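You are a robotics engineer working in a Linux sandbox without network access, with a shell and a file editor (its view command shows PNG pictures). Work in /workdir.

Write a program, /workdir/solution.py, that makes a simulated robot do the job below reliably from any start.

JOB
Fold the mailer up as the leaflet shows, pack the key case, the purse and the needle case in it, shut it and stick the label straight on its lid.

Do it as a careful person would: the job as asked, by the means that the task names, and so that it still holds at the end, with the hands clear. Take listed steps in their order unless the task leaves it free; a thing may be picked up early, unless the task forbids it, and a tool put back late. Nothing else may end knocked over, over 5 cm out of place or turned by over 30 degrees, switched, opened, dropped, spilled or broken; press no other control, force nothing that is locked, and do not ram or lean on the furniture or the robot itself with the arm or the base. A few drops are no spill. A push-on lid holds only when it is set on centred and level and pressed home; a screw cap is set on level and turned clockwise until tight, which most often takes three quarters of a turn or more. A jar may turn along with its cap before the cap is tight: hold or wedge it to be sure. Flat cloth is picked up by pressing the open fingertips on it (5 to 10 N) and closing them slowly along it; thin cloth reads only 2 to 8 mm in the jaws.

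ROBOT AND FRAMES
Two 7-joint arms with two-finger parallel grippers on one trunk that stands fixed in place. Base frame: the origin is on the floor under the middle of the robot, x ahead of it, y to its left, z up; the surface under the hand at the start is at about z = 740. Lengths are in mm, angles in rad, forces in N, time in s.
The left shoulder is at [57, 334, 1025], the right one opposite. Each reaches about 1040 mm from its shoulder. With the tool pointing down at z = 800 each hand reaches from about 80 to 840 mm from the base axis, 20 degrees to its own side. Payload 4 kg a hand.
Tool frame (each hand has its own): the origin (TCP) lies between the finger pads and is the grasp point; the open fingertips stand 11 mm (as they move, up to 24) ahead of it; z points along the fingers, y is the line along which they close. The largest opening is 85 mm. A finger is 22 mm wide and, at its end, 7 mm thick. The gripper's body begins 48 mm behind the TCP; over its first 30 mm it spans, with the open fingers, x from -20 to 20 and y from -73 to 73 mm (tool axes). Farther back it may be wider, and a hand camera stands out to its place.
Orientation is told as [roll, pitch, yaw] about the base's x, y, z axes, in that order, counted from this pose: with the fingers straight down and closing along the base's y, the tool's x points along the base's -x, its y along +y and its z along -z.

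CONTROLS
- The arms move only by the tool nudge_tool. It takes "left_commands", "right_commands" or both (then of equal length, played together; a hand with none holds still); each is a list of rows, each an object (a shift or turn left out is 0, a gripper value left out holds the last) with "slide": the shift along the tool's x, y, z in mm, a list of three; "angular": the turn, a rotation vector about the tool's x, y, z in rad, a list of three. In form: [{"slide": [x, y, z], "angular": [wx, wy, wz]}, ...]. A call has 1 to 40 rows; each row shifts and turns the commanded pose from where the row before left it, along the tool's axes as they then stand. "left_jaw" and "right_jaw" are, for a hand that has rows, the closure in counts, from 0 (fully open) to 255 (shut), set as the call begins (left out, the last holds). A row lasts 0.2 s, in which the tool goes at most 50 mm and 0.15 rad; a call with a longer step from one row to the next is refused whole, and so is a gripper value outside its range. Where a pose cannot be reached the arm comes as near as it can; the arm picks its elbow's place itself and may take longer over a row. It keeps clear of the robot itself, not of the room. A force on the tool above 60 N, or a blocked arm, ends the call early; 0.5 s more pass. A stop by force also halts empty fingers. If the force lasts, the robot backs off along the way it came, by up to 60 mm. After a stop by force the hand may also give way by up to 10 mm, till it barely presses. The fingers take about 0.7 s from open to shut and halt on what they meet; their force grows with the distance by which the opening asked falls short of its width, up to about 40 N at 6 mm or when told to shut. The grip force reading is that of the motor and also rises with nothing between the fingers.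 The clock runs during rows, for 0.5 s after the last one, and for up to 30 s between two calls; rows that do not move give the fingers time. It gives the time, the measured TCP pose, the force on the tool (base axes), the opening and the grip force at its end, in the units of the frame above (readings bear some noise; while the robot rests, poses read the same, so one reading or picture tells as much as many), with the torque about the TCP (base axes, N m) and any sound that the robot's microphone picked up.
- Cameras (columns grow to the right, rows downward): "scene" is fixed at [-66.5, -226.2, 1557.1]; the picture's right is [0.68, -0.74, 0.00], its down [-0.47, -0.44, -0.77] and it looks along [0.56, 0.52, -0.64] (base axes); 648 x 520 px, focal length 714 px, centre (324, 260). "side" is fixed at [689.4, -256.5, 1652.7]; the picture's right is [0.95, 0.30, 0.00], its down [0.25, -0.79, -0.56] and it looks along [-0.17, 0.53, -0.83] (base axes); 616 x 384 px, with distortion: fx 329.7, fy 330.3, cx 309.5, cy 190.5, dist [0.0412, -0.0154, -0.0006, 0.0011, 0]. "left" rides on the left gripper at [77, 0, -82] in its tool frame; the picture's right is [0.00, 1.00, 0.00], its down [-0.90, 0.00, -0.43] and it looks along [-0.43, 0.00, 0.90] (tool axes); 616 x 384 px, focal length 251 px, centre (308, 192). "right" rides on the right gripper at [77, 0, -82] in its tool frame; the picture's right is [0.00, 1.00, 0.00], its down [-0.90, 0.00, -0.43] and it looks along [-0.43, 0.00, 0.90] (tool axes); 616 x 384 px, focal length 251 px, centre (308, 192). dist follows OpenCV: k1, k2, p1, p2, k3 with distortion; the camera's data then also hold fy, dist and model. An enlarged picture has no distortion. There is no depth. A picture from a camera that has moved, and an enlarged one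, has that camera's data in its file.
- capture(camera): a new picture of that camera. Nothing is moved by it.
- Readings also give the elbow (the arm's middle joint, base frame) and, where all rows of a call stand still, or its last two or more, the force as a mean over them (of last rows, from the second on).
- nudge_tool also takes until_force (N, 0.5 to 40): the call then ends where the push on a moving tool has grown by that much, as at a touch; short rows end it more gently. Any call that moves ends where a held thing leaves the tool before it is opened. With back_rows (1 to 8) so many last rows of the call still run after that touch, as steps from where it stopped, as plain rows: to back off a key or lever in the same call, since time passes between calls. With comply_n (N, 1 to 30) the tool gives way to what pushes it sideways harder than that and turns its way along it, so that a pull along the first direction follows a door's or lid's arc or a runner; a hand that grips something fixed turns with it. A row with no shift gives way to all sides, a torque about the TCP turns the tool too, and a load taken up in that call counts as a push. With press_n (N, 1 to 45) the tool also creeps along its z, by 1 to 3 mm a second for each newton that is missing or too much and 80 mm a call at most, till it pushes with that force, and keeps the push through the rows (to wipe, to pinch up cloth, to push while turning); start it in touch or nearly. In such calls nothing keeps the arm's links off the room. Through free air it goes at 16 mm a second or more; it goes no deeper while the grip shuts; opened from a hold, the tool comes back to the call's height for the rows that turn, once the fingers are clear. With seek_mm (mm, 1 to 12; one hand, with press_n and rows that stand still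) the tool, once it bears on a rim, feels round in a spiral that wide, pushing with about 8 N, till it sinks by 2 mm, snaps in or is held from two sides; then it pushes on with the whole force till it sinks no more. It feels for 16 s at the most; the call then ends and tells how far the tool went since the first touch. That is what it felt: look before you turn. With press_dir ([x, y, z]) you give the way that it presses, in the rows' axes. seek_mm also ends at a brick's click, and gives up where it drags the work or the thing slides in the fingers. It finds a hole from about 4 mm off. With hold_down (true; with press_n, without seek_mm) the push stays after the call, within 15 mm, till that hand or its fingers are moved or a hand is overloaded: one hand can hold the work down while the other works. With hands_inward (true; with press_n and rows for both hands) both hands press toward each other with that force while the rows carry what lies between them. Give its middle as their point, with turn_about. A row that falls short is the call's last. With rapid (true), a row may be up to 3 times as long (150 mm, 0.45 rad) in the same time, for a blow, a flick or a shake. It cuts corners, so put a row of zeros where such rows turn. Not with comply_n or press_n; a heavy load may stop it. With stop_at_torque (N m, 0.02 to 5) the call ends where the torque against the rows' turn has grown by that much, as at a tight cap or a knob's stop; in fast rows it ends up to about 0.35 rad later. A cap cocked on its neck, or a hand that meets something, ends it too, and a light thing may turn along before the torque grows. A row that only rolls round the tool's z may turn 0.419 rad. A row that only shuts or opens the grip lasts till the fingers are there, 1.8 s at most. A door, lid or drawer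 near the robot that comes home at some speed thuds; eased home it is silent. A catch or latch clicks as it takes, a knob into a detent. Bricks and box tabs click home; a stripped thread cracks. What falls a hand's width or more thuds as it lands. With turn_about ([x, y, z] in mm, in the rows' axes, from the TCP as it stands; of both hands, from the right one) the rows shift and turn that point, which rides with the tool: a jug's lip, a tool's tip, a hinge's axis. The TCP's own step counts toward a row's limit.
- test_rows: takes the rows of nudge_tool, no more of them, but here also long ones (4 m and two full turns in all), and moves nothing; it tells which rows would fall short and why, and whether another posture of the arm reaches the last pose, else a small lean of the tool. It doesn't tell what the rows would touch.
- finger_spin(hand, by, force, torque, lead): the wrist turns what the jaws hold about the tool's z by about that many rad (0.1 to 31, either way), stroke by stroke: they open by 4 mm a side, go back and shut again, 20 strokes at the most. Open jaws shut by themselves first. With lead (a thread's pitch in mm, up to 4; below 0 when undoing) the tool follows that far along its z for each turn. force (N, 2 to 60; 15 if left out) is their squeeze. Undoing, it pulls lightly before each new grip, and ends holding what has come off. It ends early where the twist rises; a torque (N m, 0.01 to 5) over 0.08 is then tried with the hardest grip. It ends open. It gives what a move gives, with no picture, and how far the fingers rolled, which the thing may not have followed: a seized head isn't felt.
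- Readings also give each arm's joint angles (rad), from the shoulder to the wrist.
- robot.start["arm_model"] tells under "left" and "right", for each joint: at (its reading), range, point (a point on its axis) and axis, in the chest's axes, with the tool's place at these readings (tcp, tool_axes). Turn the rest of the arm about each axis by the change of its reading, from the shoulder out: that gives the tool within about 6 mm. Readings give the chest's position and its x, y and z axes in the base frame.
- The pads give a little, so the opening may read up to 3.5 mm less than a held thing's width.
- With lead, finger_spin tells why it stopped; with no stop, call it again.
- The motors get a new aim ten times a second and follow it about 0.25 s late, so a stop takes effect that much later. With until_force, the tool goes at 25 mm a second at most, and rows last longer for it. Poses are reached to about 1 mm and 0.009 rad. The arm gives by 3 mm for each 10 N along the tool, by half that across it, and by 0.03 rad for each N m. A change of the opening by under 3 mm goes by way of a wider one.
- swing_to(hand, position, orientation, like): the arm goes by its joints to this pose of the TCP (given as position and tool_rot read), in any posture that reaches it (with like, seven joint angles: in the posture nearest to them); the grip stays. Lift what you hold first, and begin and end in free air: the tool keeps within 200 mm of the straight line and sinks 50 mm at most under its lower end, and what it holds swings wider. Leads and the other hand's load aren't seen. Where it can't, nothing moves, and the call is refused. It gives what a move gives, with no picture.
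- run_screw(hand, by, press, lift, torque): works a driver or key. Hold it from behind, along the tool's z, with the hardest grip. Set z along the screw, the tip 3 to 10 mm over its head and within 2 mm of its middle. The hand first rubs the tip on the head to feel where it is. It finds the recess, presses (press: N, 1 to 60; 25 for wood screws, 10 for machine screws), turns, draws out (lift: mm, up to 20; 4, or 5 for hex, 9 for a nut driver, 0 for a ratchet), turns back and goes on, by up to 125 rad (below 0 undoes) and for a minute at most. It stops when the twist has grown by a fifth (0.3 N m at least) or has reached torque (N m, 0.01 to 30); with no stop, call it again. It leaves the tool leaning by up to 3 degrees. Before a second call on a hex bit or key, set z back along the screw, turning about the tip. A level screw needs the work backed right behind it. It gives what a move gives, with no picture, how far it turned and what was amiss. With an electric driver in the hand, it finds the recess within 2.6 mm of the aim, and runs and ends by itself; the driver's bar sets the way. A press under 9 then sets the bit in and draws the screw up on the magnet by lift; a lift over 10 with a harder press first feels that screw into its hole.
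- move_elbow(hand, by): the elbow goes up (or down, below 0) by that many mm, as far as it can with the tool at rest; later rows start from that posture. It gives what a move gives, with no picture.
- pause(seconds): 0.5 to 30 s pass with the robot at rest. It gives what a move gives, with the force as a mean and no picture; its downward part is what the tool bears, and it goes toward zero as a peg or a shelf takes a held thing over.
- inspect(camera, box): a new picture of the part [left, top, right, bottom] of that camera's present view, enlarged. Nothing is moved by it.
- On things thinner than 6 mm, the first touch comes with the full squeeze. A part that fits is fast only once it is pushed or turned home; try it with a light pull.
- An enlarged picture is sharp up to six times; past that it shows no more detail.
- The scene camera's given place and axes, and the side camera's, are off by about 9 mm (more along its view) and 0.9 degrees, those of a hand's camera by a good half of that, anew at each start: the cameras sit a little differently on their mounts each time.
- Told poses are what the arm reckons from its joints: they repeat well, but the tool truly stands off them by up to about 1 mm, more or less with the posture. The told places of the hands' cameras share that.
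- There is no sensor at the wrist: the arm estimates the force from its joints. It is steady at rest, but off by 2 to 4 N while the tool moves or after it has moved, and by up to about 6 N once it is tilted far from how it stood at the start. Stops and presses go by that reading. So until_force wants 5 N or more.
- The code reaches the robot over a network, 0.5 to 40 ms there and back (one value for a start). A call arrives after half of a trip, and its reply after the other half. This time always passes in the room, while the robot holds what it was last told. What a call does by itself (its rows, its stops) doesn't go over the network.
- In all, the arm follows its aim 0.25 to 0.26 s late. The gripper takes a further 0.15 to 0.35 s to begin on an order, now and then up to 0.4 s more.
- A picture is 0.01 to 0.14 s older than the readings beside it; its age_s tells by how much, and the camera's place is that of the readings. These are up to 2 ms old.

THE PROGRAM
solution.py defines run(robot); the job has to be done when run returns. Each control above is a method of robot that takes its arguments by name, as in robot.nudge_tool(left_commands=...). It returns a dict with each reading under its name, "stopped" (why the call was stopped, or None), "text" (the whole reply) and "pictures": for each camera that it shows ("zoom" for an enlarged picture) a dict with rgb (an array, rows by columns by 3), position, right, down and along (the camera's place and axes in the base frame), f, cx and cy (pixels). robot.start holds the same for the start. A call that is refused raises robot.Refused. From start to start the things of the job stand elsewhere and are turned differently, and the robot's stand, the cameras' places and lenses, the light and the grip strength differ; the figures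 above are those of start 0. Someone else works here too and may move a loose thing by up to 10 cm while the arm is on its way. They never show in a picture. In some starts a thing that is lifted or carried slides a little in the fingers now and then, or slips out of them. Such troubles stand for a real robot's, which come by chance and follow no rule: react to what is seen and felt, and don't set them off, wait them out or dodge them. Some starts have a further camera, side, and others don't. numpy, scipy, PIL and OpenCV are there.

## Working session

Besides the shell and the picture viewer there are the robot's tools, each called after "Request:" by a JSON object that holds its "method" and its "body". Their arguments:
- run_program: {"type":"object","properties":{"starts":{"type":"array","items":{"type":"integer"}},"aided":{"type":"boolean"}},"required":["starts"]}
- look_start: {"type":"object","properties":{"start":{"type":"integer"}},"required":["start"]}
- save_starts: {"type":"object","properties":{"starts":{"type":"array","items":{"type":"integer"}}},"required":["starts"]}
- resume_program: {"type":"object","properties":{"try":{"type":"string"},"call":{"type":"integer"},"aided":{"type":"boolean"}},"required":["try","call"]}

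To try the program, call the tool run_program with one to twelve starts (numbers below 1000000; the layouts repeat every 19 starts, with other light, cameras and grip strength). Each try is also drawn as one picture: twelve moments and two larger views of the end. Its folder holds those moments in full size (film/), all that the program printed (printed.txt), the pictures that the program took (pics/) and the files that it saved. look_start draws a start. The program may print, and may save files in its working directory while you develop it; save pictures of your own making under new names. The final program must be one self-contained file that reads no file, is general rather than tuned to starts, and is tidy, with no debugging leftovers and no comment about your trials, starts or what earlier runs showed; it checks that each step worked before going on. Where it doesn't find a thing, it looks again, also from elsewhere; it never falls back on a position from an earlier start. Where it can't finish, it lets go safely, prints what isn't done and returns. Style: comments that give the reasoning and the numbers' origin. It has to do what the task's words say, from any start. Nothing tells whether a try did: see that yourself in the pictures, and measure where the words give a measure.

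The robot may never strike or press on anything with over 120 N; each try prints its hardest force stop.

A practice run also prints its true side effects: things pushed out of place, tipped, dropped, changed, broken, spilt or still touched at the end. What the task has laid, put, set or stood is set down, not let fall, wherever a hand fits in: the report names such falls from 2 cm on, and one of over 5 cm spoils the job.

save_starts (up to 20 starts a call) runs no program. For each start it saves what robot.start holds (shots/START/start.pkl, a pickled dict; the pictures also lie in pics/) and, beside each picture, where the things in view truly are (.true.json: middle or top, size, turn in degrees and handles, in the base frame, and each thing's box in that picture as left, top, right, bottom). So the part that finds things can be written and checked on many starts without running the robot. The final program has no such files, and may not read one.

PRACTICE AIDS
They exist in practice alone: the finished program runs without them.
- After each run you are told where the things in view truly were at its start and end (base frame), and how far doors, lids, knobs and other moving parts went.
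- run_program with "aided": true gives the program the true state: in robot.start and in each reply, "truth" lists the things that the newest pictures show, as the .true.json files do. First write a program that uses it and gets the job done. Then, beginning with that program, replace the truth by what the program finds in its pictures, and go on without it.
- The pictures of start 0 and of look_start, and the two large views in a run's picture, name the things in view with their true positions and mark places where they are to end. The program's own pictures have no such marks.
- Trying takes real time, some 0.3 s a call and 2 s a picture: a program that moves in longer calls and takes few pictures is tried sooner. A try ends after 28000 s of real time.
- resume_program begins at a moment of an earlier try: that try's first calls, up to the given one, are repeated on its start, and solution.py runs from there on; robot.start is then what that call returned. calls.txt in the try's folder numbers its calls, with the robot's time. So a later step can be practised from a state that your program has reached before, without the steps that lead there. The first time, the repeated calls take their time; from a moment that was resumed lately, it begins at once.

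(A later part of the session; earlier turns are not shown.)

Request:
{"method": "run_program", "body": {"starts": [62,70,74,63,67,66,72,73,78,80,84,87], "aided": true}}

```text
start 62: the program ran to its end; ended at 937 s after 521 calls; force stops 0; side effects: or label is still touched; picture: runs/071_start62/film.png
truly, at the start (base frame, mm): mailer middle [472.0, 286.0, 741.0], turned -111.0 degrees; key case middle [408.0, 636.0, 748.0], turned -71.0 degrees; mailer inside top [476.0, 285.0, 743.0], turned -111.0 degrees; purse middle [308.0, 635.0, 749.0], turned -114.0 degrees; needle case middle [553.0, 682.0, 748.0], turned 176.0 degrees; label middle [587.0, 20.0, 815.0], turned -124.0 degrees; mailer left inner wall middle [546.0, 481.0, 742.0], turned to 0.0 degrees (shut 90.0, open 0.0); mailer right inner wall middle [398.0, 92.0, 742.0], turned to 0.0 degrees (shut 90.0, open 0.0); mailer left wall top middle [533.0, 446.0, 742.0], turned to 0.0 degrees (shut 90.0, open 0.0); mailer right wall top middle [412.0, 126.0, 742.0], turned to 0.0 degrees (shut 90.0, open 0.0); mailer left outer wall middle [519.0, 411.0, 742.0], turned to 0.0 degrees (shut 90.0, open 0.0); mailer left front ear middle [427.0, 434.0, 742.0], turned to 0.0 degrees (shut 90.0, open 0.0); leather gusset middle [543.0, -153.0, 805.0], turned -90.0 degrees; mailer right outer wall middle [425.0, 162.0, 742.0], turned to 0.0 degrees (shut 90.0, open 0.0); pocket wall middle [484.0, -205.0, 805.0], turned -90.0 degrees; leaflet middle [765.0, 653.0, 873.0], turned -80.0 degrees
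truly, at the end (base frame, mm): mailer middle [604.0, 242.0, 741.0], turned -92.0 degrees; key case middle [598.0, 242.0, 751.0], turned -2.0 degrees; mailer inside top [608.0, 242.0, 743.0], turned -92.0 degrees; purse middle [600.0, 241.0, 769.0], turned -2.0 degrees; needle case middle [607.0, 240.0, 786.0], turned 177.0 degrees; label middle [566.0, 224.0, 898.0], turned -109.0 degrees; mailer lid middle [604.0, 242.0, 808.0], turned to 91.1 degrees (shut 90.0, open 0.0); mailer front wall middle [540.0, 244.0, 776.0], turned to 85.9 degrees (shut 90.0, open 0.0); mailer tuck flap middle [545.0, 244.0, 775.0], turned to 88.5 degrees (shut 90.0, open 0.0); mailer right wall top middle [601.0, 147.0, 810.0], turned to 93.9 degrees (shut 90.0, open 0.0); mailer left wall top middle [608.0, 337.0, 810.0], turned to 92.4 degrees (shut 90.0, open 0.0); mailer right front ear middle [565.0, 148.0, 777.0], turned to 89.5 degrees (shut 90.0, open 0.0); mailer right lid wing middle [602.0, 154.0, 782.0], turned to 88.1 degrees (shut 90.0, open 0.0); mailer right inner wall middle [601.0, 150.0, 776.0], turned to 86.5 degrees (shut 90.0, open 0.0); mailer left front ear middle [571.0, 338.0, 777.0], turned to 89.5 degrees (shut 90.0, open 0.0); mailer right outer wall middle [601.0, 143.0, 776.0], turned to 89.6 degrees (shut 90.0, open 0.0)
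truly, parts that move: mailer left inner wall turns from 90 (shut) to 0 (open) degrees: 0 at the start, 0 to 139.2 on the way, 87.9 at the end; mailer right inner wall turns from 90 (shut) to 0 (open) degrees: 0 at the start, 0 to 138.8 on the way, 86.5 at the end; mailer left wall top turns from 90 (shut) to 0 (open) degrees: 0 at the start, -0.4 to 94.5 on the way, 92.4 at the end; mailer right wall top turns from 90 (shut) to 0 (open) degrees: 0 at the start, -0.6 to 94.1 on the way, 93.9 at the end; mailer left outer wall turns from 90 (shut) to 0 (open) degrees: 0 at the start, -0.1 to 90.4 on the way, 89.6 at the end; mailer left front ear turns from 90 (shut) to 0 (open) degrees: 0 at the start, -21 to 147.6 on the way, 89.5 at the end; mailer right outer wall turns from 90 (shut) to 0 (open) degrees: 0 at the start, -0.1 to 90.5 on the way, 89.6 at the end; mailer right back ear turns from 90 (shut) to 0 (open) degrees: 0 at the start, -20.4 to 150.9 on the way, 89.6 at the end
FAILED in label_lid the label is not in the hand

start 70: the program ran to its end; ended at 1028 s after 578 calls; force stops 0; side effects: none; picture: runs/071_start70/film.png
truly, at the start (base frame, mm): mailer middle [564.0, 178.0, 741.0], turned -68.0 degrees; key case middle [430.0, 544.0, 748.0], turned 174.0 degrees; mailer inside top [568.0, 180.0, 743.0], turned -68.0 degrees; purse middle [567.0, 504.0, 749.0], turned 142.0 degrees; needle case middle [713.0, 596.0, 748.0], turned 39.0 degrees; label middle [788.0, -24.0, 815.0], turned -117.0 degrees; mailer left inner wall middle [487.0, 372.0, 741.0], turned to 0.0 degrees (shut 90.0, open 0.0); mailer left wall top middle [501.0, 337.0, 741.0], turned to 0.0 degrees (shut 90.0, open 0.0); mailer right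 front ear middle [521.0, 29.0, 742.0], turned to 0.0 degrees (shut 90.0, open 0.0); mailer front wall middle [475.0, 143.0, 742.0], turned to 0.0 degrees (shut 90.0, open 0.0); mailer left back ear middle [607.0, 327.0, 742.0], turned to 0.0 degrees (shut 90.0, open 0.0); mailer left outer wall middle [515.0, 302.0, 741.0], turned to -0.0 degrees (shut 90.0, open 0.0); mailer left lid wing middle [700.0, 354.0, 742.0], turned to 0.0 degrees (shut 90.0, open 0.0); mailer right outer wall middle [613.0, 55.0, 742.0], turned to 0.0 degrees (shut 90.0, open 0.0); top frame middle [465.0, -255.0, 761.0], turned -90.0 degrees; mailer left front ear middle [431.0, 257.0, 742.0], turned to -0.0 degrees (shut 90.0, open 0.0)
truly, at the end (base frame, mm): mailer middle [607.0, 236.0, 741.0], turned -94.0 degrees; key case middle [606.0, 234.0, 751.0], turned -3.0 degrees; mailer inside top [611.0, 235.0, 743.0], turned -94.0 degrees; purse middle [605.0, 235.0, 769.0], turned 177.0 degrees; needle case middle [611.0, 237.0, 786.0], turned -4.0 degrees; label middle [607.0, 217.0, 810.0], turned -94.0 degrees; mailer right wall top middle [600.0, 141.0, 810.0], turned to 92.0 degrees (shut 90.0, open 0.0); mailer right front ear middle [564.0, 143.0, 777.0], turned to 89.5 degrees (shut 90.0, open 0.0); mailer left wall top middle [614.0, 331.0, 810.0], turned to 92.2 degrees (shut 90.0, open 0.0); mailer right lid wing middle [602.0, 148.0, 782.0], turned to 88.1 degrees (shut 90.0, open 0.0); mailer right outer wall middle [600.0, 137.0, 776.0], turned to 89.6 degrees (shut 90.0, open 0.0); mailer right inner wall middle [601.0, 144.0, 776.0], turned to 88.4 degrees (shut 90.0, open 0.0); mailer left front ear middle [577.0, 333.0, 777.0], turned to 89.5 degrees (shut 90.0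, open 0.0); mailer left lid wing middle [614.0, 323.0, 782.0], turned to 89.1 degrees (shut 90.0, open 0.0); mailer left outer wall middle [614.0, 334.0, 776.0], turned to 89.6 degrees (shut 90.0, open 0.0); mailer left inner wall middle [613.0, 327.0, 776.0], turned to 87.2 degrees (shut 90.0, open 0.0)
truly, parts that move: mailer left inner wall turns from 90 (shut) to 0 (open) degrees: 0 at the start, 0 to 110.7 on the way, 87.2 at the end; mailer left wall top turns from 90 (shut) to 0 (open) degrees: 0 at the start, -0.7 to 93.9 on the way, 92.2 at the end; mailer right front ear turns from 90 (shut) to 0 (open) degrees: 0 at the start, -16.6 to 147.1 on the way, 89.5 at the end; mailer front wall turns from 90 (shut) to 0 (open) degrees: 0 at the start, 0 to 142.5 on the way, 85.2 at the end; mailer left back ear turns from 90 (shut) to 0 (open) degrees: 0 at the start, -26.4 to 143 on the way, 89.6 at the end; mailer left outer wall turns from 90 (shut) to 0 (open) degrees: -0 at the start, -0 to 90.4 on the way, 89.6 at the end; mailer left lid wing turns from 90 (shut) to 0 (open) degrees: 0 at the start, 0 to 96.6 on the way, 89.1 at the end; mailer right outer wall turns from 90 (shut) to 0 (open) degrees: 0 at the start, -0.1 to 90.5 on the way, 89.6 at the end
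OK t1028 real 2123

start 74: the program ran to its end; ended at 913 s after 513 calls; force stops 0; side effects: none; picture: runs/071_start74/film.png
truly, at the start (base frame, mm): mailer middle [446.0, 377.0, 741.0], turned -64.0 degrees; key case middle [597.0, 661.0, 748.0], turned 165.0 degrees; mailer inside top [450.0, 378.0, 743.0], turned -64.0 degrees; purse middle [318.0, 679.0, 749.0], turned -95.0 degrees; needle case middle [421.0, 746.0, 748.0], turned 82.0 degrees; label middle [606.0, 61.0, 815.0], turned -65.0 degrees; mailer right front ear middle [415.0, 225.0, 741.0], turned to -0.0 degrees (shut 90.0, open 0.0); leather gusset middle [543.0, -103.0, 805.0], turned -90.0 degrees; pocket wall middle [484.0, -155.0, 805.0], turned -90.0 degrees; top frame middle [365.0, -155.0, 761.0], turned -90.0 degrees; mailer right inner wall middle [538.0, 190.0, 741.0], turned to 0.0 degrees (shut 90.0, open 0.0); mailer right wall top middle [522.0, 223.0, 741.0], turned to 0.0 degrees (shut 90.0, open 0.0); frame rest middle [365.0, -155.0, 748.0], turned -90.0 degrees; mailer left outer wall middle [388.0, 496.0, 741.0], turned to 0.0 degrees (shut 90.0, open 0.0); mailer left wall top middle [371.0, 530.0, 741.0], turned to 0.0 degrees (shut 90.0, open 0.0); mailer right outer wall middle [505.0, 257.0, 741.0], turned to 0.0 degrees (shut 90.0, open 0.0)
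truly, at the end (base frame, mm): mailer middle [603.0, 297.0, 741.0], turned -93.0 degrees; key case middle [601.0, 296.0, 751.0], turned 178.0 degrees; mailer inside top [607.0, 297.0, 743.0], turned -93.0 degrees; purse middle [602.0, 298.0, 769.0], turned -4.0 degrees; needle case middle [605.0, 299.0, 786.0], turned -3.0 degrees; label middle [601.0, 279.0, 810.0], turned -94.0 degrees; mailer right wall top middle [598.0, 202.0, 810.0], turned to 92.3 degrees (shut 90.0, open 0.0); mailer right front ear middle [561.0, 204.0, 777.0], turned to 89.5 degrees (shut 90.0, open 0.0); mailer left wall top middle [608.0, 392.0, 810.0], turned to 90.4 degrees (shut 90.0, open 0.0); mailer right lid wing middle [599.0, 209.0, 782.0], turned to 88.2 degrees (shut 90.0, open 0.0); mailer right outer wall middle [598.0, 198.0, 776.0], turned to 89.6 degrees (shut 90.0, open 0.0); mailer right inner wall middle [598.0, 205.0, 776.0], turned to 87.9 degrees (shut 90.0, open 0.0); mailer front wall middle [538.0, 300.0, 776.0], turned to 85.2 degrees (shut 90.0, open 0.0); mailer left front ear middle [571.0, 394.0, 777.0], turned to 89.5 degrees (shut 90.0, open 0.0); mailer left lid wing middle [608.0, 384.0, 782.0], turned to 88.7 degrees (shut 90.0, open 0.0); mailer tuck flap middle [544.0, 300.0, 775.0], turned to 88.4 degrees (shut 90.0, open 0.0)
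truly, parts that move: mailer right front ear turns from 90 (shut) to 0 (open) degrees: -0 at the start, -19.3 to 149.5 on the way, 89.5 at the end; mailer right inner wall turns from 90 (shut) to 0 (open) degrees: 0 at the start, 0 to 136.2 on the way, 87.9 at the end; mailer right wall top turns from 90 (shut) to 0 (open) degrees: 0 at the start, -0.5 to 93.7 on the way, 92.3 at the end; mailer left outer wall turns from 90 (shut) to 0 (open) degrees: 0 at the start, -0.1 to 90.4 on the way, 89.6 at the end; mailer left wall top turns from 90 (shut) to 0 (open) degrees: 0 at the start, -0.4 to 93.2 on the way, 90.4 at the end; mailer right outer wall turns from 90 (shut) to 0 (open) degrees: 0 at the start, -0.1 to 91.3 on the way, 89.6 at the end; mailer left inner wall turns from 90 (shut) to 0 (open) degrees: 0 at the start, 0 to 136.8 on the way, 89.4 at the end; mailer left back ear turns from 90 (shut) to 0 (open) degrees: 0 at the start, -22 to 146.7 on the way, 89.6 at the end
OK t913 real 1889

start 63: the program ran to its end; ended at 991 s after 564 calls; force stops 0; side effects: none; picture: runs/071_start63/film.png
truly, at the start (base frame, mm): mailer middle [473.0, 230.0, 741.0], turned -85.0 degrees; key case middle [637.0, 472.0, 748.0], turned -154.0 degrees; mailer inside top [477.0, 230.0, 743.0], turned -85.0 degrees; purse middle [513.0, 636.0, 749.0], turned 64.0 degrees; needle case middle [501.0, 528.0, 748.0], turned -105.0 degrees; label middle [733.0, -69.0, 815.0], turned -87.0 degrees; mailer right front ear middle [390.0, 99.0, 741.0], turned to -0.0 degrees (shut 90.0, open 0.0); mailer right inner wall middle [492.0, 23.0, 741.0], turned to 0.0 degrees (shut 90.0, open 0.0); mailer right wall top middle [488.0, 60.0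, 741.0], turned to 0.0 degrees (shut 90.0, open 0.0); mailer right outer wall middle [485.0, 97.0, 741.0], turned to 0.0 degrees (shut 90.0, open 0.0); mailer front wall middle [378.0, 221.0, 741.0], turned to 0.0 degrees (shut 90.0, open 0.0); mailer right back ear middle [579.0, 116.0, 741.0], turned to 0.0 degrees (shut 90.0, open 0.0); mailer left inner wall middle [455.0, 437.0, 741.0], turned to 0.0 degrees (shut 90.0, open 0.0); top frame middle [465.0, -255.0, 761.0], turned -90.0 degrees; mailer left wall top middle [458.0, 400.0, 741.0], turned to 0.0 degrees (shut 90.0, open 0.0); frame rest middle [465.0, -255.0, 748.0], turned -90.0 degrees
truly, at the end (base frame, mm): mailer middle [603.0, 237.0, 741.0], turned -91.0 degrees; key case middle [604.0, 236.0, 751.0], turned 179.0 degrees; purse middle [604.0, 236.0, 769.0], turned 0.0 degrees; needle case middle [606.0, 235.0, 786.0], turned -2.0 degrees; label middle [605.0, 218.0, 810.0], turned -91.0 degrees; mailer right wall top middle [601.0, 142.0, 810.0], turned to 92.9 degrees (shut 90.0, open 0.0); mailer left wall top middle [606.0, 332.0, 810.0], turned to 91.1 degrees (shut 90.0, open 0.0); mailer right front ear middle [564.0, 143.0, 777.0], turned to 89.5 degrees (shut 90.0, open 0.0); mailer right lid wing middle [602.0, 149.0, 782.0], turned to 88.2 degrees (shut 90.0, open 0.0); mailer right outer wall middle [601.0, 138.0, 776.0], turned to 89.6 degrees (shut 90.0, open 0.0); mailer right inner wall middle [601.0, 145.0, 776.0], turned to 87.5 degrees (shut 90.0, open 0.0); mailer left front ear middle [569.0, 333.0, 777.0], turned to 89.5 degrees (shut 90.0, open 0.0); mailer left lid wing middle [607.0, 324.0, 782.0], turned to 88.1 degrees (shut 90.0, open 0.0); mailer front wall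 middle [539.0, 238.0, 776.0], turned to 85.5 degrees (shut 90.0, open 0.0); mailer left outer wall middle [606.0, 335.0, 776.0], turned to 89.6 degrees (shut 90.0, open 0.0); mailer tuck flap middle [544.0, 238.0, 775.0], turned to 88.3 degrees (shut 90.0, open 0.0)
truly, parts that move: mailer right front ear turns from 90 (shut) to 0 (open) degrees: -0 at the start, -14.9 to 150.6 on the way, 89.5 at the end; mailer right inner wall turns from 90 (shut) to 0 (open) degrees: 0 at the start, 0 to 137.3 on the way, 87.5 at the end; mailer right wall top turns from 90 (shut) to 0 (open) degrees: 0 at the start, -0.5 to 94.2 on the way, 92.9 at the end; mailer right outer wall turns from 90 (shut) to 0 (open) degrees: 0 at the start, -0.1 to 90.5 on the way, 89.6 at the end; mailer front wall turns from 90 (shut) to 0 (open) degrees: 0 at the start, 0 to 142.1 on the way, 85.5 at the end; mailer right back ear turns from 90 (shut) to 0 (open) degrees: 0 at the start, -24.3 to 151.9 on the way, 89.6 at the end; mailer left inner wall turns from 90 (shut) to 0 (open) degrees: 0 at the start, 0 to 139.2 on the way, 89.3 at the end; mailer left wall top turns from 90 (shut) to 0 (open) degrees: 0 at the start, -0.5 to 94 on the way, 91.1 at the end
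OK t991 real 1939

start 67: the program ran to its end; ended at 1028 s after 586 calls; force stops 0; side effects: none; picture: runs/071_start67/film.png
truly, at the start (base frame, mm): mailer middle [451.0, 184.0, 741.0], turned -98.0 degrees; key case middle [347.0, 659.0, 748.0], turned 16.0 degrees; mailer inside top [455.0, 184.0, 743.0], turned -98.0 degrees; purse middle [343.0, 552.0, 749.0], turned 100.0 degrees; needle case middle [603.0, 603.0, 748.0], turned 92.0 degrees; label middle [672.0, -25.0, 815.0], turned -119.0 degrees; mailer right front ear middle [341.0, 76.0, 741.0], turned to -0.0 degrees (shut 90.0, open 0.0); mailer right wall top middle [429.0, 15.0, 741.0], turned to 0.0 degrees (shut 90.0, open 0.0); mailer right outer wall middle [434.0, 52.0, 741.0], turned to 0.0 degrees (shut 90.0, open 0.0); mailer right inner wall middle [424.0, -22.0, 741.0], turned to 0.0 degrees (shut 90.0, open 0.0); mailer left inner wall middle [479.0, 391.0, 741.0], turned to 0.0 degrees (shut 90.0, open 0.0); mailer right back ear middle [529.0, 50.0, 741.0], turned to 0.0 degrees (shut 90.0, open 0.0); mailer front wall middle [357.0, 197.0, 741.0], turned to 0.0 degrees (shut 90.0, open 0.0); mailer left wall top middle [474.0, 354.0, 741.0], turned to 0.0 degrees (shut 90.0, open 0.0); mailer left front ear middle [374.0, 318.0, 741.0], turned to -0.0 degrees (shut 90.0, open 0.0); mailer left outer wall middle [469.0, 316.0, 741.0], turned to 0.0 degrees (shut 90.0, open 0.0)
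truly, at the end (base frame, mm): mailer middle [589.0, 382.0, 741.0], turned -88.0 degrees; key case middle [591.0, 376.0, 751.0], turned -177.0 degrees; mailer inside top [593.0, 382.0, 743.0], turned -88.0 degrees; purse middle [590.0, 377.0, 769.0], turned -180.0 degrees; needle case middle [590.0, 379.0, 786.0], turned 2.0 degrees; label middle [606.0, 221.0, 815.0], turned -91.0 degrees; mailer lid middle [589.0, 382.0, 808.0], turned to 91.1 degrees (shut 90.0, open 0.0); mailer left wall top middle [586.0, 477.0, 810.0], turned to 91.5 degrees (shut 90.0, open 0.0); mailer right wall top middle [592.0, 287.0, 810.0], turned to 93.0 degrees (shut 90.0, open 0.0); mailer front wall middle [525.0, 380.0, 776.0], turned to 85.4 degrees (shut 90.0, open 0.0); mailer tuck flap middle [530.0, 381.0, 775.0], turned to 88.5 degrees (shut 90.0, open 0.0); mailer left lid wing middle [587.0, 470.0, 782.0], turned to 88.1 degrees (shut 90.0, open 0.0); mailer right lid wing middle [592.0, 295.0, 782.0], turned to 88.1 degrees (shut 90.0, open 0.0); mailer left front ear middle [549.0, 476.0, 777.0], turned to 89.5 degrees (shut 90.0, open 0.0); mailer left inner wall middle [586.0, 474.0, 776.0], turned to 88.9 degrees (shut 90.0, open 0.0); mailer back wall middle [650.0, 384.0, 776.0], turned to 91.1 degrees (shut 90.0, open 0.0)
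truly, parts that move: mailer right front ear turns from 90 (shut) to 0 (open) degrees: -0 at the start, -17.4 to 148.3 on the way, 89.5 at the end; mailer right wall top turns from 90 (shut) to 0 (open) degrees: 0 at the start, -0.8 to 94.2 on the way, 93 at the end; mailer right outer wall turns from 90 (shut) to 0 (open) degrees: 0 at the start, -0.1 to 90.5 on the way, 89.6 at the end; mailer right inner wall turns from 90 (shut) to 0 (open) degrees: 0 at the start, 0 to 139.1 on the way, 87.4 at the end; mailer left inner wall turns from 90 (shut) to 0 (open) degrees: 0 at the start, 0 to 138.5 on the way, 88.9 at the end; mailer right back ear turns from 90 (shut) to 0 (open) degrees: 0 at the start, -25.7 to 151.2 on the way, 89.6 at the end; mailer front wall turns from 90 (shut) to 0 (open) degrees: 0 at the start, 0 to 142.7 on the way, 85.4 at the end; mailer left wall top turns from 90 (shut) to 0 (open) degrees: 0 at the start, -0.4 to 94 on the way, 91.5 at the end
OK t1028 real 2071

start 66: the program ran to its end; ended at 739 s after 433 calls; force stops 0; side effects: none; picture: runs/071_start66/film.png
truly, at the start (base frame, mm): mailer middle [527.0, 213.0, 741.0], turned -120.0 degrees; key case middle [479.0, 590.0, 748.0], turned 115.0 degrees; mailer inside top [530.0, 211.0, 743.0], turned -120.0 degrees; purse middle [714.0, 549.0, 749.0], turned -86.0 degrees; needle case middle [615.0, 547.0, 748.0], turned -40.0 degrees; label middle [695.0, -71.0, 815.0], turned -91.0 degrees; mailer right inner wall middle [422.0, 33.0, 741.0], turned to 0.0 degrees (shut 90.0, open 0.0); mailer right wall top middle [441.0, 65.0, 741.0], turned to 0.0 degrees (shut 90.0, open 0.0); mailer right outer wall middle [460.0, 98.0, 741.0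], turned to 0.0 degrees (shut 90.0, open 0.0); mailer right front ear middle [383.0, 155.0, 741.0], turned to -0.0 degrees (shut 90.0, open 0.0); mailer right back ear middle [547.0, 59.0, 741.0], turned to 0.0 degrees (shut 90.0, open 0.0); mailer left front ear middle [507.0, 366.0, 741.0], turned to -0.0 degrees (shut 90.0, open 0.0); lid middle [30.0, 650.0, 1093.0], turned 0.0 degrees; mailer front wall middle [444.0, 261.0, 741.0], turned to 0.0 degrees (shut 90.0, open 0.0); button tin middle [30.0, 650.0, 1017.0], turned 0.0 degrees; mailer right lid wing middle [635.0, 19.0, 741.0], turned to 0.0 degrees (shut 90.0, open 0.0)
truly, at the end (base frame, mm): mailer middle [507.0, 282.0, 832.0], turned -70.0 degrees; key case middle [502.0, 316.0, 774.0], turned 20.0 degrees; mailer inside top [510.0, 284.0, 833.0], turned -70.0 degrees; purse middle [485.0, 396.0, 749.0], turned -172.0 degrees; needle case middle [615.0, 547.0, 748.0], turned -40.0 degrees; label middle [695.0, -71.0, 815.0], turned -91.0 degrees; mailer right lid wing middle [547.0, 380.0, 984.0], turned to 0.2 degrees (shut 90.0, open 0.0); mailer right wall top middle [497.0, 310.0, 946.0], turned to 88.9 degrees (shut 90.0, open 0.0); mailer tuck flap middle [506.0, 498.0, 912.0], turned to 9.7 degrees (shut 90.0, open 0.0); mailer lid middle [533.0, 419.0, 879.0], turned to 0.6 degrees (shut 90.0, open 0.0); mailer right outer wall middle [508.0, 278.0, 937.0], turned to 89.6 degrees (shut 90.0, open 0.0); mailer right inner wall middle [507.0, 281.0, 930.0], turned to 90.5 degrees (shut 90.0, open 0.0); mailer right front ear middle [472.0, 268.0, 934.0], turned to 89.5 degrees (shut 90.0, open 0.0); mailer right back ear middle [542.0, 293.0, 934.0], turned to 89.5 degrees (shut 90.0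, open 0.0); mailer front wall middle [435.0, 290.0, 845.0], turned to 84.9 degrees (shut 90.0, open 0.0); mailer back wall middle [556.0, 334.0, 845.0], turned to 85.3 degrees (shut 90.0, open 0.0)
truly, parts that move: mailer right inner wall turns from 90 (shut) to 0 (open) degrees: 0 at the start, 0 to 134.6 on the way, 90.5 at the end; mailer right wall top turns from 90 (shut) to 0 (open) degrees: 0 at the start, -0.6 to 90.6 on the way, 88.9 at the end; mailer right outer wall turns from 90 (shut) to 0 (open) degrees: 0 at the start, -0.1 to 90.9 on the way, 89.6 at the end; mailer right front ear turns from 90 (shut) to 0 (open) degrees: -0 at the start, -17.2 to 148.3 on the way, 89.5 at the end; mailer right back ear turns from 90 (shut) to 0 (open) degrees: 0 at the start, -23.4 to 154.2 on the way, 89.5 at the end; mailer left front ear turns from 90 (shut) to 0 (open) degrees: -0 at the start, -17.2 to 148.3 on the way, 89.5 at the end; mailer front wall turns from 90 (shut) to 0 (open) degrees: 0 at the start, 0 to 142.7 on the way, 84.9 at the end; mailer right lid wing turns from 90 (shut) to 0 (open) degrees: 0 at the start, 0 to 0.3 on the way, 0.2 at the end
FAILED in pack_all the purse could not be picked up

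start 72: the program ran to its end; ended at 991 s after 567 calls; force stops 0; side effects: none; picture: runs/071_start72/film.png
truly, at the start (base frame, mm): mailer middle [600.0, 301.0, 741.0], turned -117.0 degrees; key case middle [540.0, 553.0, 748.0], turned -113.0 degrees; mailer inside top [603.0, 300.0, 743.0], turned -117.0 degrees; purse middle [680.0, 652.0, 749.0], turned 77.0 degrees; needle case middle [791.0, 423.0, 748.0], turned -6.0 degrees; label middle [757.0, -6.0, 815.0], turned -103.0 degrees; mailer left front ear middle [570.0, 453.0, 741.0], turned to -0.0 degrees (shut 90.0, open 0.0); mailer right inner wall middle [506.0, 116.0, 741.0], turned to 0.0 degrees (shut 90.0, open 0.0); mailer front wall middle [514.0, 344.0, 741.0], turned to 0.0 degrees (shut 90.0, open 0.0); mailer right wall top middle [523.0, 149.0, 741.0], turned to 0.0 degrees (shut 90.0, open 0.0); mailer left outer wall middle [660.0, 420.0, 741.0], turned to 0.0 degrees (shut 90.0, open 0.0); mailer right front ear middle [460.0, 235.0, 741.0], turned to -0.0 degrees (shut 90.0, open 0.0); mailer left wall top middle [677.0, 454.0, 741.0], turned to 0.0 degrees (shut 90.0, open 0.0); mailer right outer wall middle [540.0, 183.0, 741.0], turned to 0.0 degrees (shut 90.0, open 0.0); mailer left inner wall middle [694.0, 487.0, 741.0], turned to 0.0 degrees (shut 90.0, open 0.0); mailer right back ear middle [629.0, 149.0, 741.0], turned to 0.0 degrees (shut 90.0, open 0.0)
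truly, at the end (base frame, mm): mailer middle [602.0, 227.0, 741.0], turned -92.0 degrees; key case middle [597.0, 228.0, 751.0], turned 179.0 degrees; mailer inside top [606.0, 227.0, 743.0], turned -92.0 degrees; purse middle [600.0, 227.0, 769.0], turned -2.0 degrees; needle case middle [605.0, 227.0, 786.0], turned -2.0 degrees; label middle [603.0, 207.0, 810.0], turned -92.0 degrees; mailer right wall top middle [599.0, 132.0, 810.0], turned to 93.3 degrees (shut 90.0, open 0.0); mailer left wall top middle [606.0, 322.0, 810.0], turned to 90.9 degrees (shut 90.0, open 0.0); mailer right front ear middle [562.0, 133.0, 777.0], turned to 89.5 degrees (shut 90.0, open 0.0); mailer right lid wing middle [600.0, 139.0, 782.0], turned to 88.2 degrees (shut 90.0, open 0.0); mailer right outer wall middle [599.0, 128.0, 776.0], turned to 89.6 degrees (shut 90.0, open 0.0); mailer right inner wall middle [599.0, 135.0, 776.0], turned to 87.0 degrees (shut 90.0, open 0.0); mailer left front ear middle [569.0, 323.0, 777.0], turned to 89.5 degrees (shut 90.0, open 0.0); mailer left lid wing middle [607.0, 314.0, 782.0], turned to 88.7 degrees (shut 90.0, open 0.0); mailer left outer wall middle [606.0, 325.0, 776.0], turned to 89.6 degrees (shut 90.0, open 0.0); mailer left inner wall middle [606.0, 318.0, 776.0], turned to 88.9 degrees (shut 90.0, open 0.0)
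truly, parts that move: mailer left front ear turns from 90 (shut) to 0 (open) degrees: -0 at the start, -19.7 to 146.4 on the way, 89.5 at the end; mailer right inner wall turns from 90 (shut) to 0 (open) degrees: 0 at the start, 0 to 133.8 on the way, 87 at the end; mailer front wall turns from 90 (shut) to 0 (open) degrees: 0 at the start, -0.1 to 143.6 on the way, 85.3 at the end; mailer right wall top turns from 90 (shut) to 0 (open) degrees: 0 at the start, -0.3 to 94.9 on the way, 93.3 at the end; mailer left outer wall turns from 90 (shut) to 0 (open) degrees: 0 at the start, 0 to 90.4 on the way, 89.6 at the end; mailer right front ear turns from 90 (shut) to 0 (open) degrees: -0 at the start, -19.7 to 151.1 on the way, 89.5 at the end; mailer left wall top turns from 90 (shut) to 0 (open) degrees: 0 at the start, -0.4 to 93.3 on the way, 90.9 at the end; mailer right outer wall turns from 90 (shut) to 0 (open) degrees: 0 at the start, -0.1 to 90.6 on the way, 89.6 at the end
OK t990 real 1976

start 73: the program ran to its end; ended at 1044 s after 589 calls; force stops 0; side effects: none; picture: runs/071_start73/film.png
truly, at the start (base frame, mm): mailer middle [610.0, 221.0, 741.0], turned -86.0 degrees; key case middle [655.0, 575.0, 748.0], turned 21.0 degrees; mailer inside top [614.0, 221.0, 743.0], turned -86.0 degrees; purse middle [731.0, 476.0, 749.0], turned 156.0 degrees; needle case middle [458.0, 526.0, 748.0], turned 121.0 degrees; label middle [769.0, -1.0, 815.0], turned -91.0 degrees; mailer left inner wall middle [595.0, 428.0, 741.0], turned to 0.0 degrees (shut 90.0, open 0.0); mailer left front ear middle [507.0, 336.0, 741.0], turned to -0.0 degrees (shut 90.0, open 0.0); mailer left wall top middle [598.0, 391.0, 741.0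], turned to 0.0 degrees (shut 90.0, open 0.0); mailer right front ear middle [525.0, 92.0, 741.0], turned to -0.0 degrees (shut 90.0, open 0.0); mailer left outer wall middle [600.0, 353.0, 741.0], turned to 0.0 degrees (shut 90.0, open 0.0); mailer front wall middle [515.0, 214.0, 741.0], turned to 0.0 degrees (shut 90.0, open 0.0); mailer right outer wall middle [620.0, 88.0, 741.0], turned to 0.0 degrees (shut 90.0, open 0.0); mailer right wall top middle [623.0, 50.0, 741.0], turned to 0.0 degrees (shut 90.0, open 0.0); mailer left back ear middle [696.0, 350.0, 741.0], turned to 0.0 degrees (shut 90.0, open 0.0); mailer right inner wall middle [626.0, 13.0, 741.0], turned to 0.0 degrees (shut 90.0, open 0.0)
truly, at the end (base frame, mm): mailer middle [607.0, 236.0, 741.0], turned -92.0 degrees; key case middle [604.0, 234.0, 751.0], turned -1.0 degrees; mailer inside top [611.0, 235.0, 743.0], turned -92.0 degrees; purse middle [604.0, 236.0, 769.0], turned 179.0 degrees; needle case middle [610.0, 238.0, 786.0], turned 0.0 degrees; label middle [608.0, 214.0, 810.0], turned -92.0 degrees; mailer right wall top middle [604.0, 140.0, 811.0], turned to 89.6 degrees (shut 90.0, open 0.0); mailer left wall top middle [610.0, 331.0, 810.0], turned to 91.0 degrees (shut 90.0, open 0.0); mailer right front ear middle [567.0, 142.0, 777.0], turned to 89.5 degrees (shut 90.0, open 0.0); mailer right lid wing middle [605.0, 148.0, 782.0], turned to 88.1 degrees (shut 90.0, open 0.0); mailer right outer wall middle [603.0, 137.0, 776.0], turned to 89.6 degrees (shut 90.0, open 0.0); mailer right inner wall middle [604.0, 144.0, 777.0], turned to 90.8 degrees (shut 90.0, open 0.0); mailer left front ear middle [573.0, 332.0, 777.0], turned to 89.5 degrees (shut 90.0, open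 0.0); mailer left lid wing middle [610.0, 323.0, 782.0], turned to 88.1 degrees (shut 90.0, open 0.0); mailer left outer wall middle [610.0, 334.0, 776.0], turned to 89.6 degrees (shut 90.0, open 0.0); mailer left inner wall middle [609.0, 327.0, 776.0], turned to 89.3 degrees (shut 90.0, open 0.0)
truly, parts that move: mailer left inner wall turns from 90 (shut) to 0 (open) degrees: 0 at the start, 0 to 137.4 on the way, 89.3 at the end; mailer left front ear turns from 90 (shut) to 0 (open) degrees: -0 at the start, -14.2 to 147.8 on the way, 89.5 at the end; mailer left wall top turns from 90 (shut) to 0 (open) degrees: 0 at the start, -0.4 to 94.1 on the way, 91 at the end; mailer right front ear turns from 90 (shut) to 0 (open) degrees: -0 at the start, -14.2 to 150.1 on the way, 89.5 at the end; mailer left outer wall turns from 90 (shut) to 0 (open) degrees: 0 at the start, 0 to 90.4 on the way, 89.6 at the end; mailer front wall turns from 90 (shut) to 0 (open) degrees: 0 at the start, 0 to 141.8 on the way, 85.4 at the end; mailer right outer wall turns from 90 (shut) to 0 (open) degrees: 0 at the start, -0.1 to 90.5 on the way, 89.6 at the end; mailer right wall top turns from 90 (shut) to 0 (open) degrees: 0 at the start, -0.4 to 91.2 on the way, 89.6 at the end
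OK t1044 real 2082

start 78: the program ran to its end; ended at 879 s after 481 calls; force stops 0; side effects: or box lid is still touched; or box flap is still touched; or keys does not stay where it was left; or needles does not stay where it was left; or coins does not stay where it was left; or box does not stay where it was left; picture: runs/071_start78/film.png
truly, at the start (base frame, mm): mailer middle [451.0, 257.0, 741.0], turned -97.0 degrees; key case middle [398.0, 598.0, 748.0], turned -158.0 degrees; mailer inside top [455.0, 256.0, 743.0], turned -97.0 degrees; purse middle [427.0, 734.0, 749.0], turned -160.0 degrees; needle case middle [673.0, 538.0, 748.0], turned -25.0 degrees; label middle [777.0, 87.0, 815.0], turned -72.0 degrees; mailer right inner wall middle [426.0, 50.0, 741.0], turned to 0.0 degrees (shut 90.0, open 0.0); mailer right wall top middle [430.0, 87.0, 741.0], turned to 0.0 degrees (shut 90.0, open 0.0); mailer right front ear middle [342.0, 147.0, 741.0], turned to -0.0 degrees (shut 90.0, open 0.0); mailer right outer wall middle [435.0, 125.0, 741.0], turned to 0.0 degrees (shut 90.0, open 0.0); mailer right back ear middle [530.0, 124.0, 741.0], turned to 0.0 degrees (shut 90.0, open 0.0); mailer front wall middle [356.0, 268.0, 741.0], turned to 0.0 degrees (shut 90.0, open 0.0); mailer left inner wall middle [475.0, 464.0, 741.0], turned to 0.0 degrees (shut 90.0, open 0.0); mailer back wall middle [546.0, 245.0, 741.0], turned to -0.0 degrees (shut 90.0, open 0.0); mailer left wall top middle [471.0, 427.0, 741.0], turned to 0.0 degrees (shut 90.0, open 0.0); top frame middle [415.0, -205.0, 761.0], turned -90.0 degrees
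truly, at the end (base frame, mm): mailer middle [556.0, 241.0, 844.0], turned -92.0 degrees; key case middle [547.0, 243.0, 854.0], turned 178.0 degrees; mailer inside top [560.0, 241.0, 846.0], turned -92.0 degrees; purse middle [545.0, 241.0, 871.0], turned 179.0 degrees; needle case middle [548.0, 239.0, 889.0], turned -2.0 degrees; label middle [777.0, 87.0, 815.0], turned -72.0 degrees; mailer tuck flap middle [571.0, 243.0, 1020.0], turned to 109.0 degrees (shut 90.0, open 0.0); mailer lid middle [608.0, 241.0, 975.0], turned to 7.7 degrees (shut 90.0, open 0.0); mailer right lid wing middle [582.0, 140.0, 974.0], turned to 56.2 degrees (shut 90.0, open 0.0); mailer left lid wing middle [593.0, 346.0, 971.0], turned to 48.1 degrees (shut 90.0, open 0.0); mailer right wall top middle [550.0, 147.0, 915.0], turned to 93.7 degrees (shut 90.0, open 0.0); mailer left wall top middle [558.0, 337.0, 911.0], turned to 93.9 degrees (shut 90.0, open 0.0); mailer right back ear middle [586.0, 145.0, 881.0], turned to 89.5 degrees (shut 90.0, open 0.0); mailer back wall middle [617.0, 239.0, 881.0], turned to 88.6 degrees (shut 90.0, open 0.0); mailer right outer wall middle [551.0, 143.0, 881.0], turned to 89.6 degrees (shut 90.0, open 0.0); mailer right inner wall middle [551.0, 150.0, 880.0], turned to 85.7 degrees (shut 90.0, open 0.0)
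truly, parts that move: mailer right inner wall turns from 90 (shut) to 0 (open) degrees: 0 at the start, -0.1 to 137.8 on the way, 85.7 at the end; mailer right wall top turns from 90 (shut) to 0 (open) degrees: 0 at the start, -0.6 to 95.2 on the way, 93.7 at the end; mailer right front ear turns from 90 (shut) to 0 (open) degrees: -0 at the start, -18.2 to 150 on the way, 89.5 at the end; mailer right outer wall turns from 90 (shut) to 0 (open) degrees: 0 at the start, -0.1 to 90.5 on the way, 89.6 at the end; mailer right back ear turns from 90 (shut) to 0 (open) degrees: 0 at the start, -23.4 to 150.8 on the way, 89.5 at the end; mailer front wall turns from 90 (shut) to 0 (open) degrees: 0 at the start, 0 to 143.1 on the way, 85.8 at the end; mailer left inner wall turns from 90 (shut) to 0 (open) degrees: 0 at the start, 0 to 139 on the way, 87.1 at the end; mailer back wall turns from 90 (shut) to 0 (open) degrees: -0 at the start, -0.1 to 146.2 on the way, 88.6 at the end
FAILED in shut a move was stopped: stopped in row 8 (left hand): the arm was blocked; the commanded pose is now the measured

start 80: the program ran to its end; ended at 983 s after 544 calls; force stops 0; side effects: or label is still touched; picture: runs/071_start80/film.png
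truly, at the start (base frame, mm): mailer middle [593.0, 240.0, 741.0], turned -105.0 degrees; key case middle [422.0, 522.0, 748.0], turned 95.0 degrees; mailer inside top [597.0, 239.0, 743.0], turned -105.0 degrees; purse middle [479.0, 633.0, 749.0], turned 39.0 degrees; needle case middle [509.0, 483.0, 748.0], turned -123.0 degrees; label middle [727.0, -20.0, 815.0], turned -127.0 degrees; mailer right front ear middle [471.0, 145.0, 741.0], turned to -0.0 degrees (shut 90.0, open 0.0); mailer right inner wall middle [540.0, 39.0, 741.0], turned to 0.0 degrees (shut 90.0, open 0.0); mailer right wall top middle [550.0, 75.0, 741.0], turned to 0.0 degrees (shut 90.0, open 0.0); mailer right outer wall middle [560.0, 111.0, 741.0], turned to 0.0 degrees (shut 90.0, open 0.0); mailer front wall middle [501.0, 264.0, 741.0], turned to 0.0 degrees (shut 90.0, open 0.0); mailer right back ear middle [654.0, 97.0, 741.0], turned to 0.0 degrees (shut 90.0, open 0.0); top frame middle [465.0, -255.0, 761.0], turned -90.0 degrees; frame rest middle [465.0, -255.0, 748.0], turned -90.0 degrees; mailer left front ear middle [533.0, 382.0, 741.0], turned to -0.0 degrees (shut 90.0, open 0.0); leather gusset middle [643.0, -203.0, 805.0], turned -90.0 degrees
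truly, at the end (base frame, mm): mailer middle [605.0, 235.0, 741.0], turned -92.0 degrees; key case middle [606.0, 234.0, 751.0], turned 178.0 degrees; mailer inside top [609.0, 235.0, 743.0], turned -92.0 degrees; purse middle [607.0, 234.0, 769.0], turned -1.0 degrees; needle case middle [607.0, 234.0, 786.0], turned 178.0 degrees; label middle [570.0, 208.0, 916.0], turned -92.0 degrees; mailer lid middle [605.0, 235.0, 808.0], turned to 91.1 degrees (shut 90.0, open 0.0); mailer front wall middle [540.0, 238.0, 776.0], turned to 85.1 degrees (shut 90.0, open 0.0); mailer tuck flap middle [546.0, 237.0, 775.0], turned to 88.5 degrees (shut 90.0, open 0.0); mailer right wall top middle [601.0, 140.0, 811.0], turned to 90.3 degrees (shut 90.0, open 0.0); mailer left wall top middle [608.0, 330.0, 810.0], turned to 91.7 degrees (shut 90.0, open 0.0); mailer right front ear middle [564.0, 141.0, 777.0], turned to 89.5 degrees (shut 90.0, open 0.0); mailer right lid wing middle [602.0, 147.0, 782.0], turned to 88.2 degrees (shut 90.0, open 0.0); mailer right inner wall middle [601.0, 143.0, 776.0], turned to 90.0 degrees (shut 90.0, open 0.0); mailer left front ear middle [572.0, 332.0, 777.0], turned to 89.5 degrees (shut 90.0, open 0.0); mailer right outer wall middle [601.0, 137.0, 776.0], turned to 89.6 degrees (shut 90.0, open 0.0)
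truly, parts that move: mailer right front ear turns from 90 (shut) to 0 (open) degrees: -0 at the start, -15.6 to 150 on the way, 89.5 at the end; mailer right inner wall turns from 90 (shut) to 0 (open) degrees: 0 at the start, 0 to 136 on the way, 90 at the end; mailer right wall top turns from 90 (shut) to 0 (open) degrees: 0 at the start, -0.5 to 91.3 on the way, 90.3 at the end; mailer right outer wall turns from 90 (shut) to 0 (open) degrees: 0 at the start, -0.1 to 90.6 on the way, 89.6 at the end; mailer front wall turns from 90 (shut) to 0 (open) degrees: 0 at the start, 0 to 142.2 on the way, 85.1 at the end; mailer right back ear turns from 90 (shut) to 0 (open) degrees: 0 at the start, -19.8 to 150.7 on the way, 89.6 at the end; mailer left front ear turns from 90 (shut) to 0 (open) degrees: -0 at the start, -15.6 to 154.2 on the way, 89.5 at the end; mailer left inner wall turns from 90 (shut) to 0 (open) degrees: 0 at the start, 0 to 137.1 on the way, 88.7 at the end
FAILED in label_lid the label is not in the hand

start 84: the program ran to its end; ended at 908 s after 499 calls; force stops 0; side effects: none; picture: runs/071_start84/film.png
truly, at the start (base frame, mm): mailer middle [372.0, 331.0, 741.0], turned -105.0 degrees; key case middle [326.0, 596.0, 748.0], turned -96.0 degrees; mailer inside top [375.0, 330.0, 743.0], turned -105.0 degrees; purse middle [603.0, 492.0, 749.0], turned -64.0 degrees; needle case middle [460.0, 751.0, 748.0], turned -81.0 degrees; label middle [668.0, 40.0, 815.0], turned -59.0 degrees; mailer right inner wall middle [319.0, 129.0, 741.0], turned to 0.0 degrees (shut 90.0, open 0.0); mailer left outer wall middle [405.0, 459.0, 741.0], turned to 0.0 degrees (shut 90.0, open 0.0); mailer left wall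 top middle [415.0, 496.0, 741.0], turned to 0.0 degrees (shut 90.0, open 0.0); mailer left back ear middle [494.0, 425.0, 741.0], turned to 0.0 degrees (shut 90.0, open 0.0); mailer left inner wall middle [424.0, 532.0, 741.0], turned to 0.0 degrees (shut 90.0, open 0.0); mailer right wall top middle [328.0, 165.0, 741.0], turned to 0.0 degrees (shut 90.0, open 0.0); mailer left front ear middle [311.0, 473.0, 741.0], turned to -0.0 degrees (shut 90.0, open 0.0); mailer right back ear middle [432.0, 188.0, 741.0], turned to 0.0 degrees (shut 90.0, open 0.0); mailer right outer wall middle [338.0, 202.0, 741.0], turned to 0.0 degrees (shut 90.0, open 0.0); leather gusset middle [543.0, -153.0, 805.0], turned -90.0 degrees
truly, at the end (base frame, mm): mailer middle [557.0, 209.0, 741.0], turned -78.0 degrees; key case middle [562.0, 210.0, 751.0], turned -166.0 degrees; purse middle [561.0, 208.0, 769.0], turned 14.0 degrees; needle case middle [566.0, 211.0, 786.0], turned -165.0 degrees; label middle [668.0, 40.0, 815.0], turned -59.0 degrees; mailer right wall top middle [578.0, 116.0, 810.0], turned to 91.1 degrees (shut 90.0, open 0.0); mailer right lid wing middle [571.0, 122.0, 804.0], turned to 88.2 degrees (shut 90.0, open 0.0); mailer lid middle [560.0, 210.0, 828.0], turned to 71.8 degrees (shut 90.0, open 0.0); mailer left wall top middle [537.0, 302.0, 810.0], turned to 90.8 degrees (shut 90.0, open 0.0); mailer tuck flap middle [474.0, 191.0, 850.0], turned to 8.9 degrees (shut 90.0, open 0.0); mailer left lid wing middle [533.0, 293.0, 804.0], turned to 88.8 degrees (shut 90.0, open 0.0); mailer right outer wall middle [578.0, 113.0, 776.0], turned to 89.6 degrees (shut 90.0, open 0.0); mailer right inner wall middle [577.0, 119.0, 776.0], turned to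 89.3 degrees (shut 90.0, open 0.0); mailer right back ear middle [610.0, 123.0, 774.0], turned to 89.6 degrees (shut 90.0, open 0.0); mailer right front ear middle [544.0, 109.0, 776.0], turned to 89.5 degrees (shut 90.0, open 0.0); mailer left outer wall middle [536.0, 305.0, 776.0], turned to 89.6 degrees (shut 90.0, open 0.0)
truly, parts that move: mailer right inner wall turns from 90 (shut) to 0 (open) degrees: 0 at the start, 0 to 137 on the way, 89.3 at the end; mailer left outer wall turns from 90 (shut) to 0 (open) degrees: 0 at the start, 0 to 90.4 on the way, 89.6 at the end; mailer left wall top turns from 90 (shut) to 0 (open) degrees: 0 at the start, -0.4 to 93.8 on the way, 90.8 at the end; mailer left back ear turns from 90 (shut) to 0 (open) degrees: 0 at the start, -26.9 to 142 on the way, 89.5 at the end; mailer left inner wall turns from 90 (shut) to 0 (open) degrees: 0 at the start, 0 to 138.9 on the way, 87.1 at the end; mailer right wall top turns from 90 (shut) to 0 (open) degrees: 0 at the start, -0.5 to 93.9 on the way, 91.1 at the end; mailer left front ear turns from 90 (shut) to 0 (open) degrees: -0 at the start, -16.9 to 151.1 on the way, 89.5 at the end; mailer right back ear turns from 90 (shut) to 0 (open) degrees: 0 at the start, -26.9 to 154.7 on the way, 89.6 at the end
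FAILED in shut the lid did not stay shut

start 87: the program ran to its end; ended at 1009 s after 575 calls; force stops 0; side effects: none; picture: runs/071_start87/film.png
truly, at the start (base frame, mm): mailer middle [419.0, 266.0, 741.0], turned -86.0 degrees; key case middle [367.0, 606.0, 748.0], turned -110.0 degrees; mailer inside top [423.0, 267.0, 743.0], turned -86.0 degrees; purse middle [513.0, 533.0, 749.0], turned 77.0 degrees; needle case middle [553.0, 711.0, 748.0], turned -39.0 degrees; label middle [641.0, -2.0, 815.0], turned -107.0 degrees; mailer left inner wall middle [406.0, 474.0, 741.0], turned to 0.0 degrees (shut 90.0, open 0.0); mailer left wall top middle [409.0, 437.0, 741.0], turned to 0.0 degrees (shut 90.0, open 0.0); mailer right inner wall middle [433.0, 59.0, 741.0], turned to 0.0 degrees (shut 90.0, open 0.0); mailer right wall top middle [430.0, 96.0, 741.0], turned to 0.0 degrees (shut 90.0, open 0.0); mailer left outer wall middle [411.0, 399.0, 741.0], turned to 0.0 degrees (shut 90.0, open 0.0); mailer left back ear middle [506.0, 395.0, 741.0], turned to 0.0 degrees (shut 90.0, open 0.0); mailer right front ear middle [333.0, 138.0, 741.0], turned to -0.0 degrees (shut 90.0, open 0.0); mailer right outer wall middle [428.0, 134.0, 741.0], turned to 0.0 degrees (shut 90.0, open 0.0); mailer left front ear middle [317.0, 383.0, 741.0], turned to -0.0 degrees (shut 90.0, open 0.0); leaflet middle [757.0, 672.0, 873.0], turned -93.0 degrees
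truly, at the end (base frame, mm): mailer middle [602.0, 236.0, 741.0], turned -91.0 degrees; key case middle [604.0, 234.0, 751.0], turned -180.0 degrees; mailer inside top [606.0, 236.0, 743.0], turned -91.0 degrees; needle case middle [603.0, 234.0, 786.0], turned -1.0 degrees; label middle [604.0, 214.0, 810.0], turned -91.0 degrees; mailer right wall top middle [601.0, 140.0, 810.0], turned to 92.3 degrees (shut 90.0, open 0.0); mailer left wall top middle [604.0, 331.0, 810.0], turned to 90.9 degrees (shut 90.0, open 0.0); mailer right front ear middle [565.0, 141.0, 777.0], turned to 89.5 degrees (shut 90.0, open 0.0); mailer right lid wing middle [602.0, 148.0, 782.0], turned to 88.2 degrees (shut 90.0, open 0.0); mailer right outer wall middle [601.0, 137.0, 776.0], turned to 89.6 degrees (shut 90.0, open 0.0); mailer right inner wall middle [601.0, 144.0, 776.0], turned to 88.0 degrees (shut 90.0, open 0.0); mailer left front ear middle [567.0, 331.0, 777.0], turned to 89.5 degrees (shut 90.0, open 0.0); mailer left lid wing middle [604.0, 323.0, 782.0], turned to 88.1 degrees (shut 90.0, open 0.0); mailer left outer wall middle [604.0, 334.0, 776.0], turned to 89.6 degrees (shut 90.0, open 0.0); mailer left inner wall middle [603.0, 328.0, 776.0], turned to 89.4 degrees (shut 90.0, open 0.0); mailer lid middle [603.0, 236.0, 808.0], turned to 91.2 degrees (shut 90.0, open 0.0)
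truly, parts that move: mailer left inner wall turns from 90 (shut) to 0 (open) degrees: 0 at the start, 0 to 138.9 on the way, 89.4 at the end; mailer left wall top turns from 90 (shut) to 0 (open) degrees: 0 at the start, -0.6 to 94 on the way, 90.9 at the end; mailer right inner wall turns from 90 (shut) to 0 (open) degrees: 0 at the start, 0 to 139.7 on the way, 88 at the end; mailer right wall top turns from 90 (shut) to 0 (open) degrees: 0 at the start, -0.7 to 94.1 on the way, 92.3 at the end; mailer left outer wall turns from 90 (shut) to 0 (open) degrees: 0 at the start, -0.1 to 90.4 on the way, 89.6 at the end; mailer left back ear turns from 90 (shut) to 0 (open) degrees: 0 at the start, -20.9 to 149.7 on the way, 89.6 at the end; mailer right front ear turns from 90 (shut) to 0 (open) degrees: -0 at the start, -19 to 148.8 on the way, 89.5 at the end; mailer right outer wall turns from 90 (shut) to 0 (open) degrees: 0 at the start, -0.1 to 90.5 on the way, 89.6 at the end
OK t1009 real 2055
```

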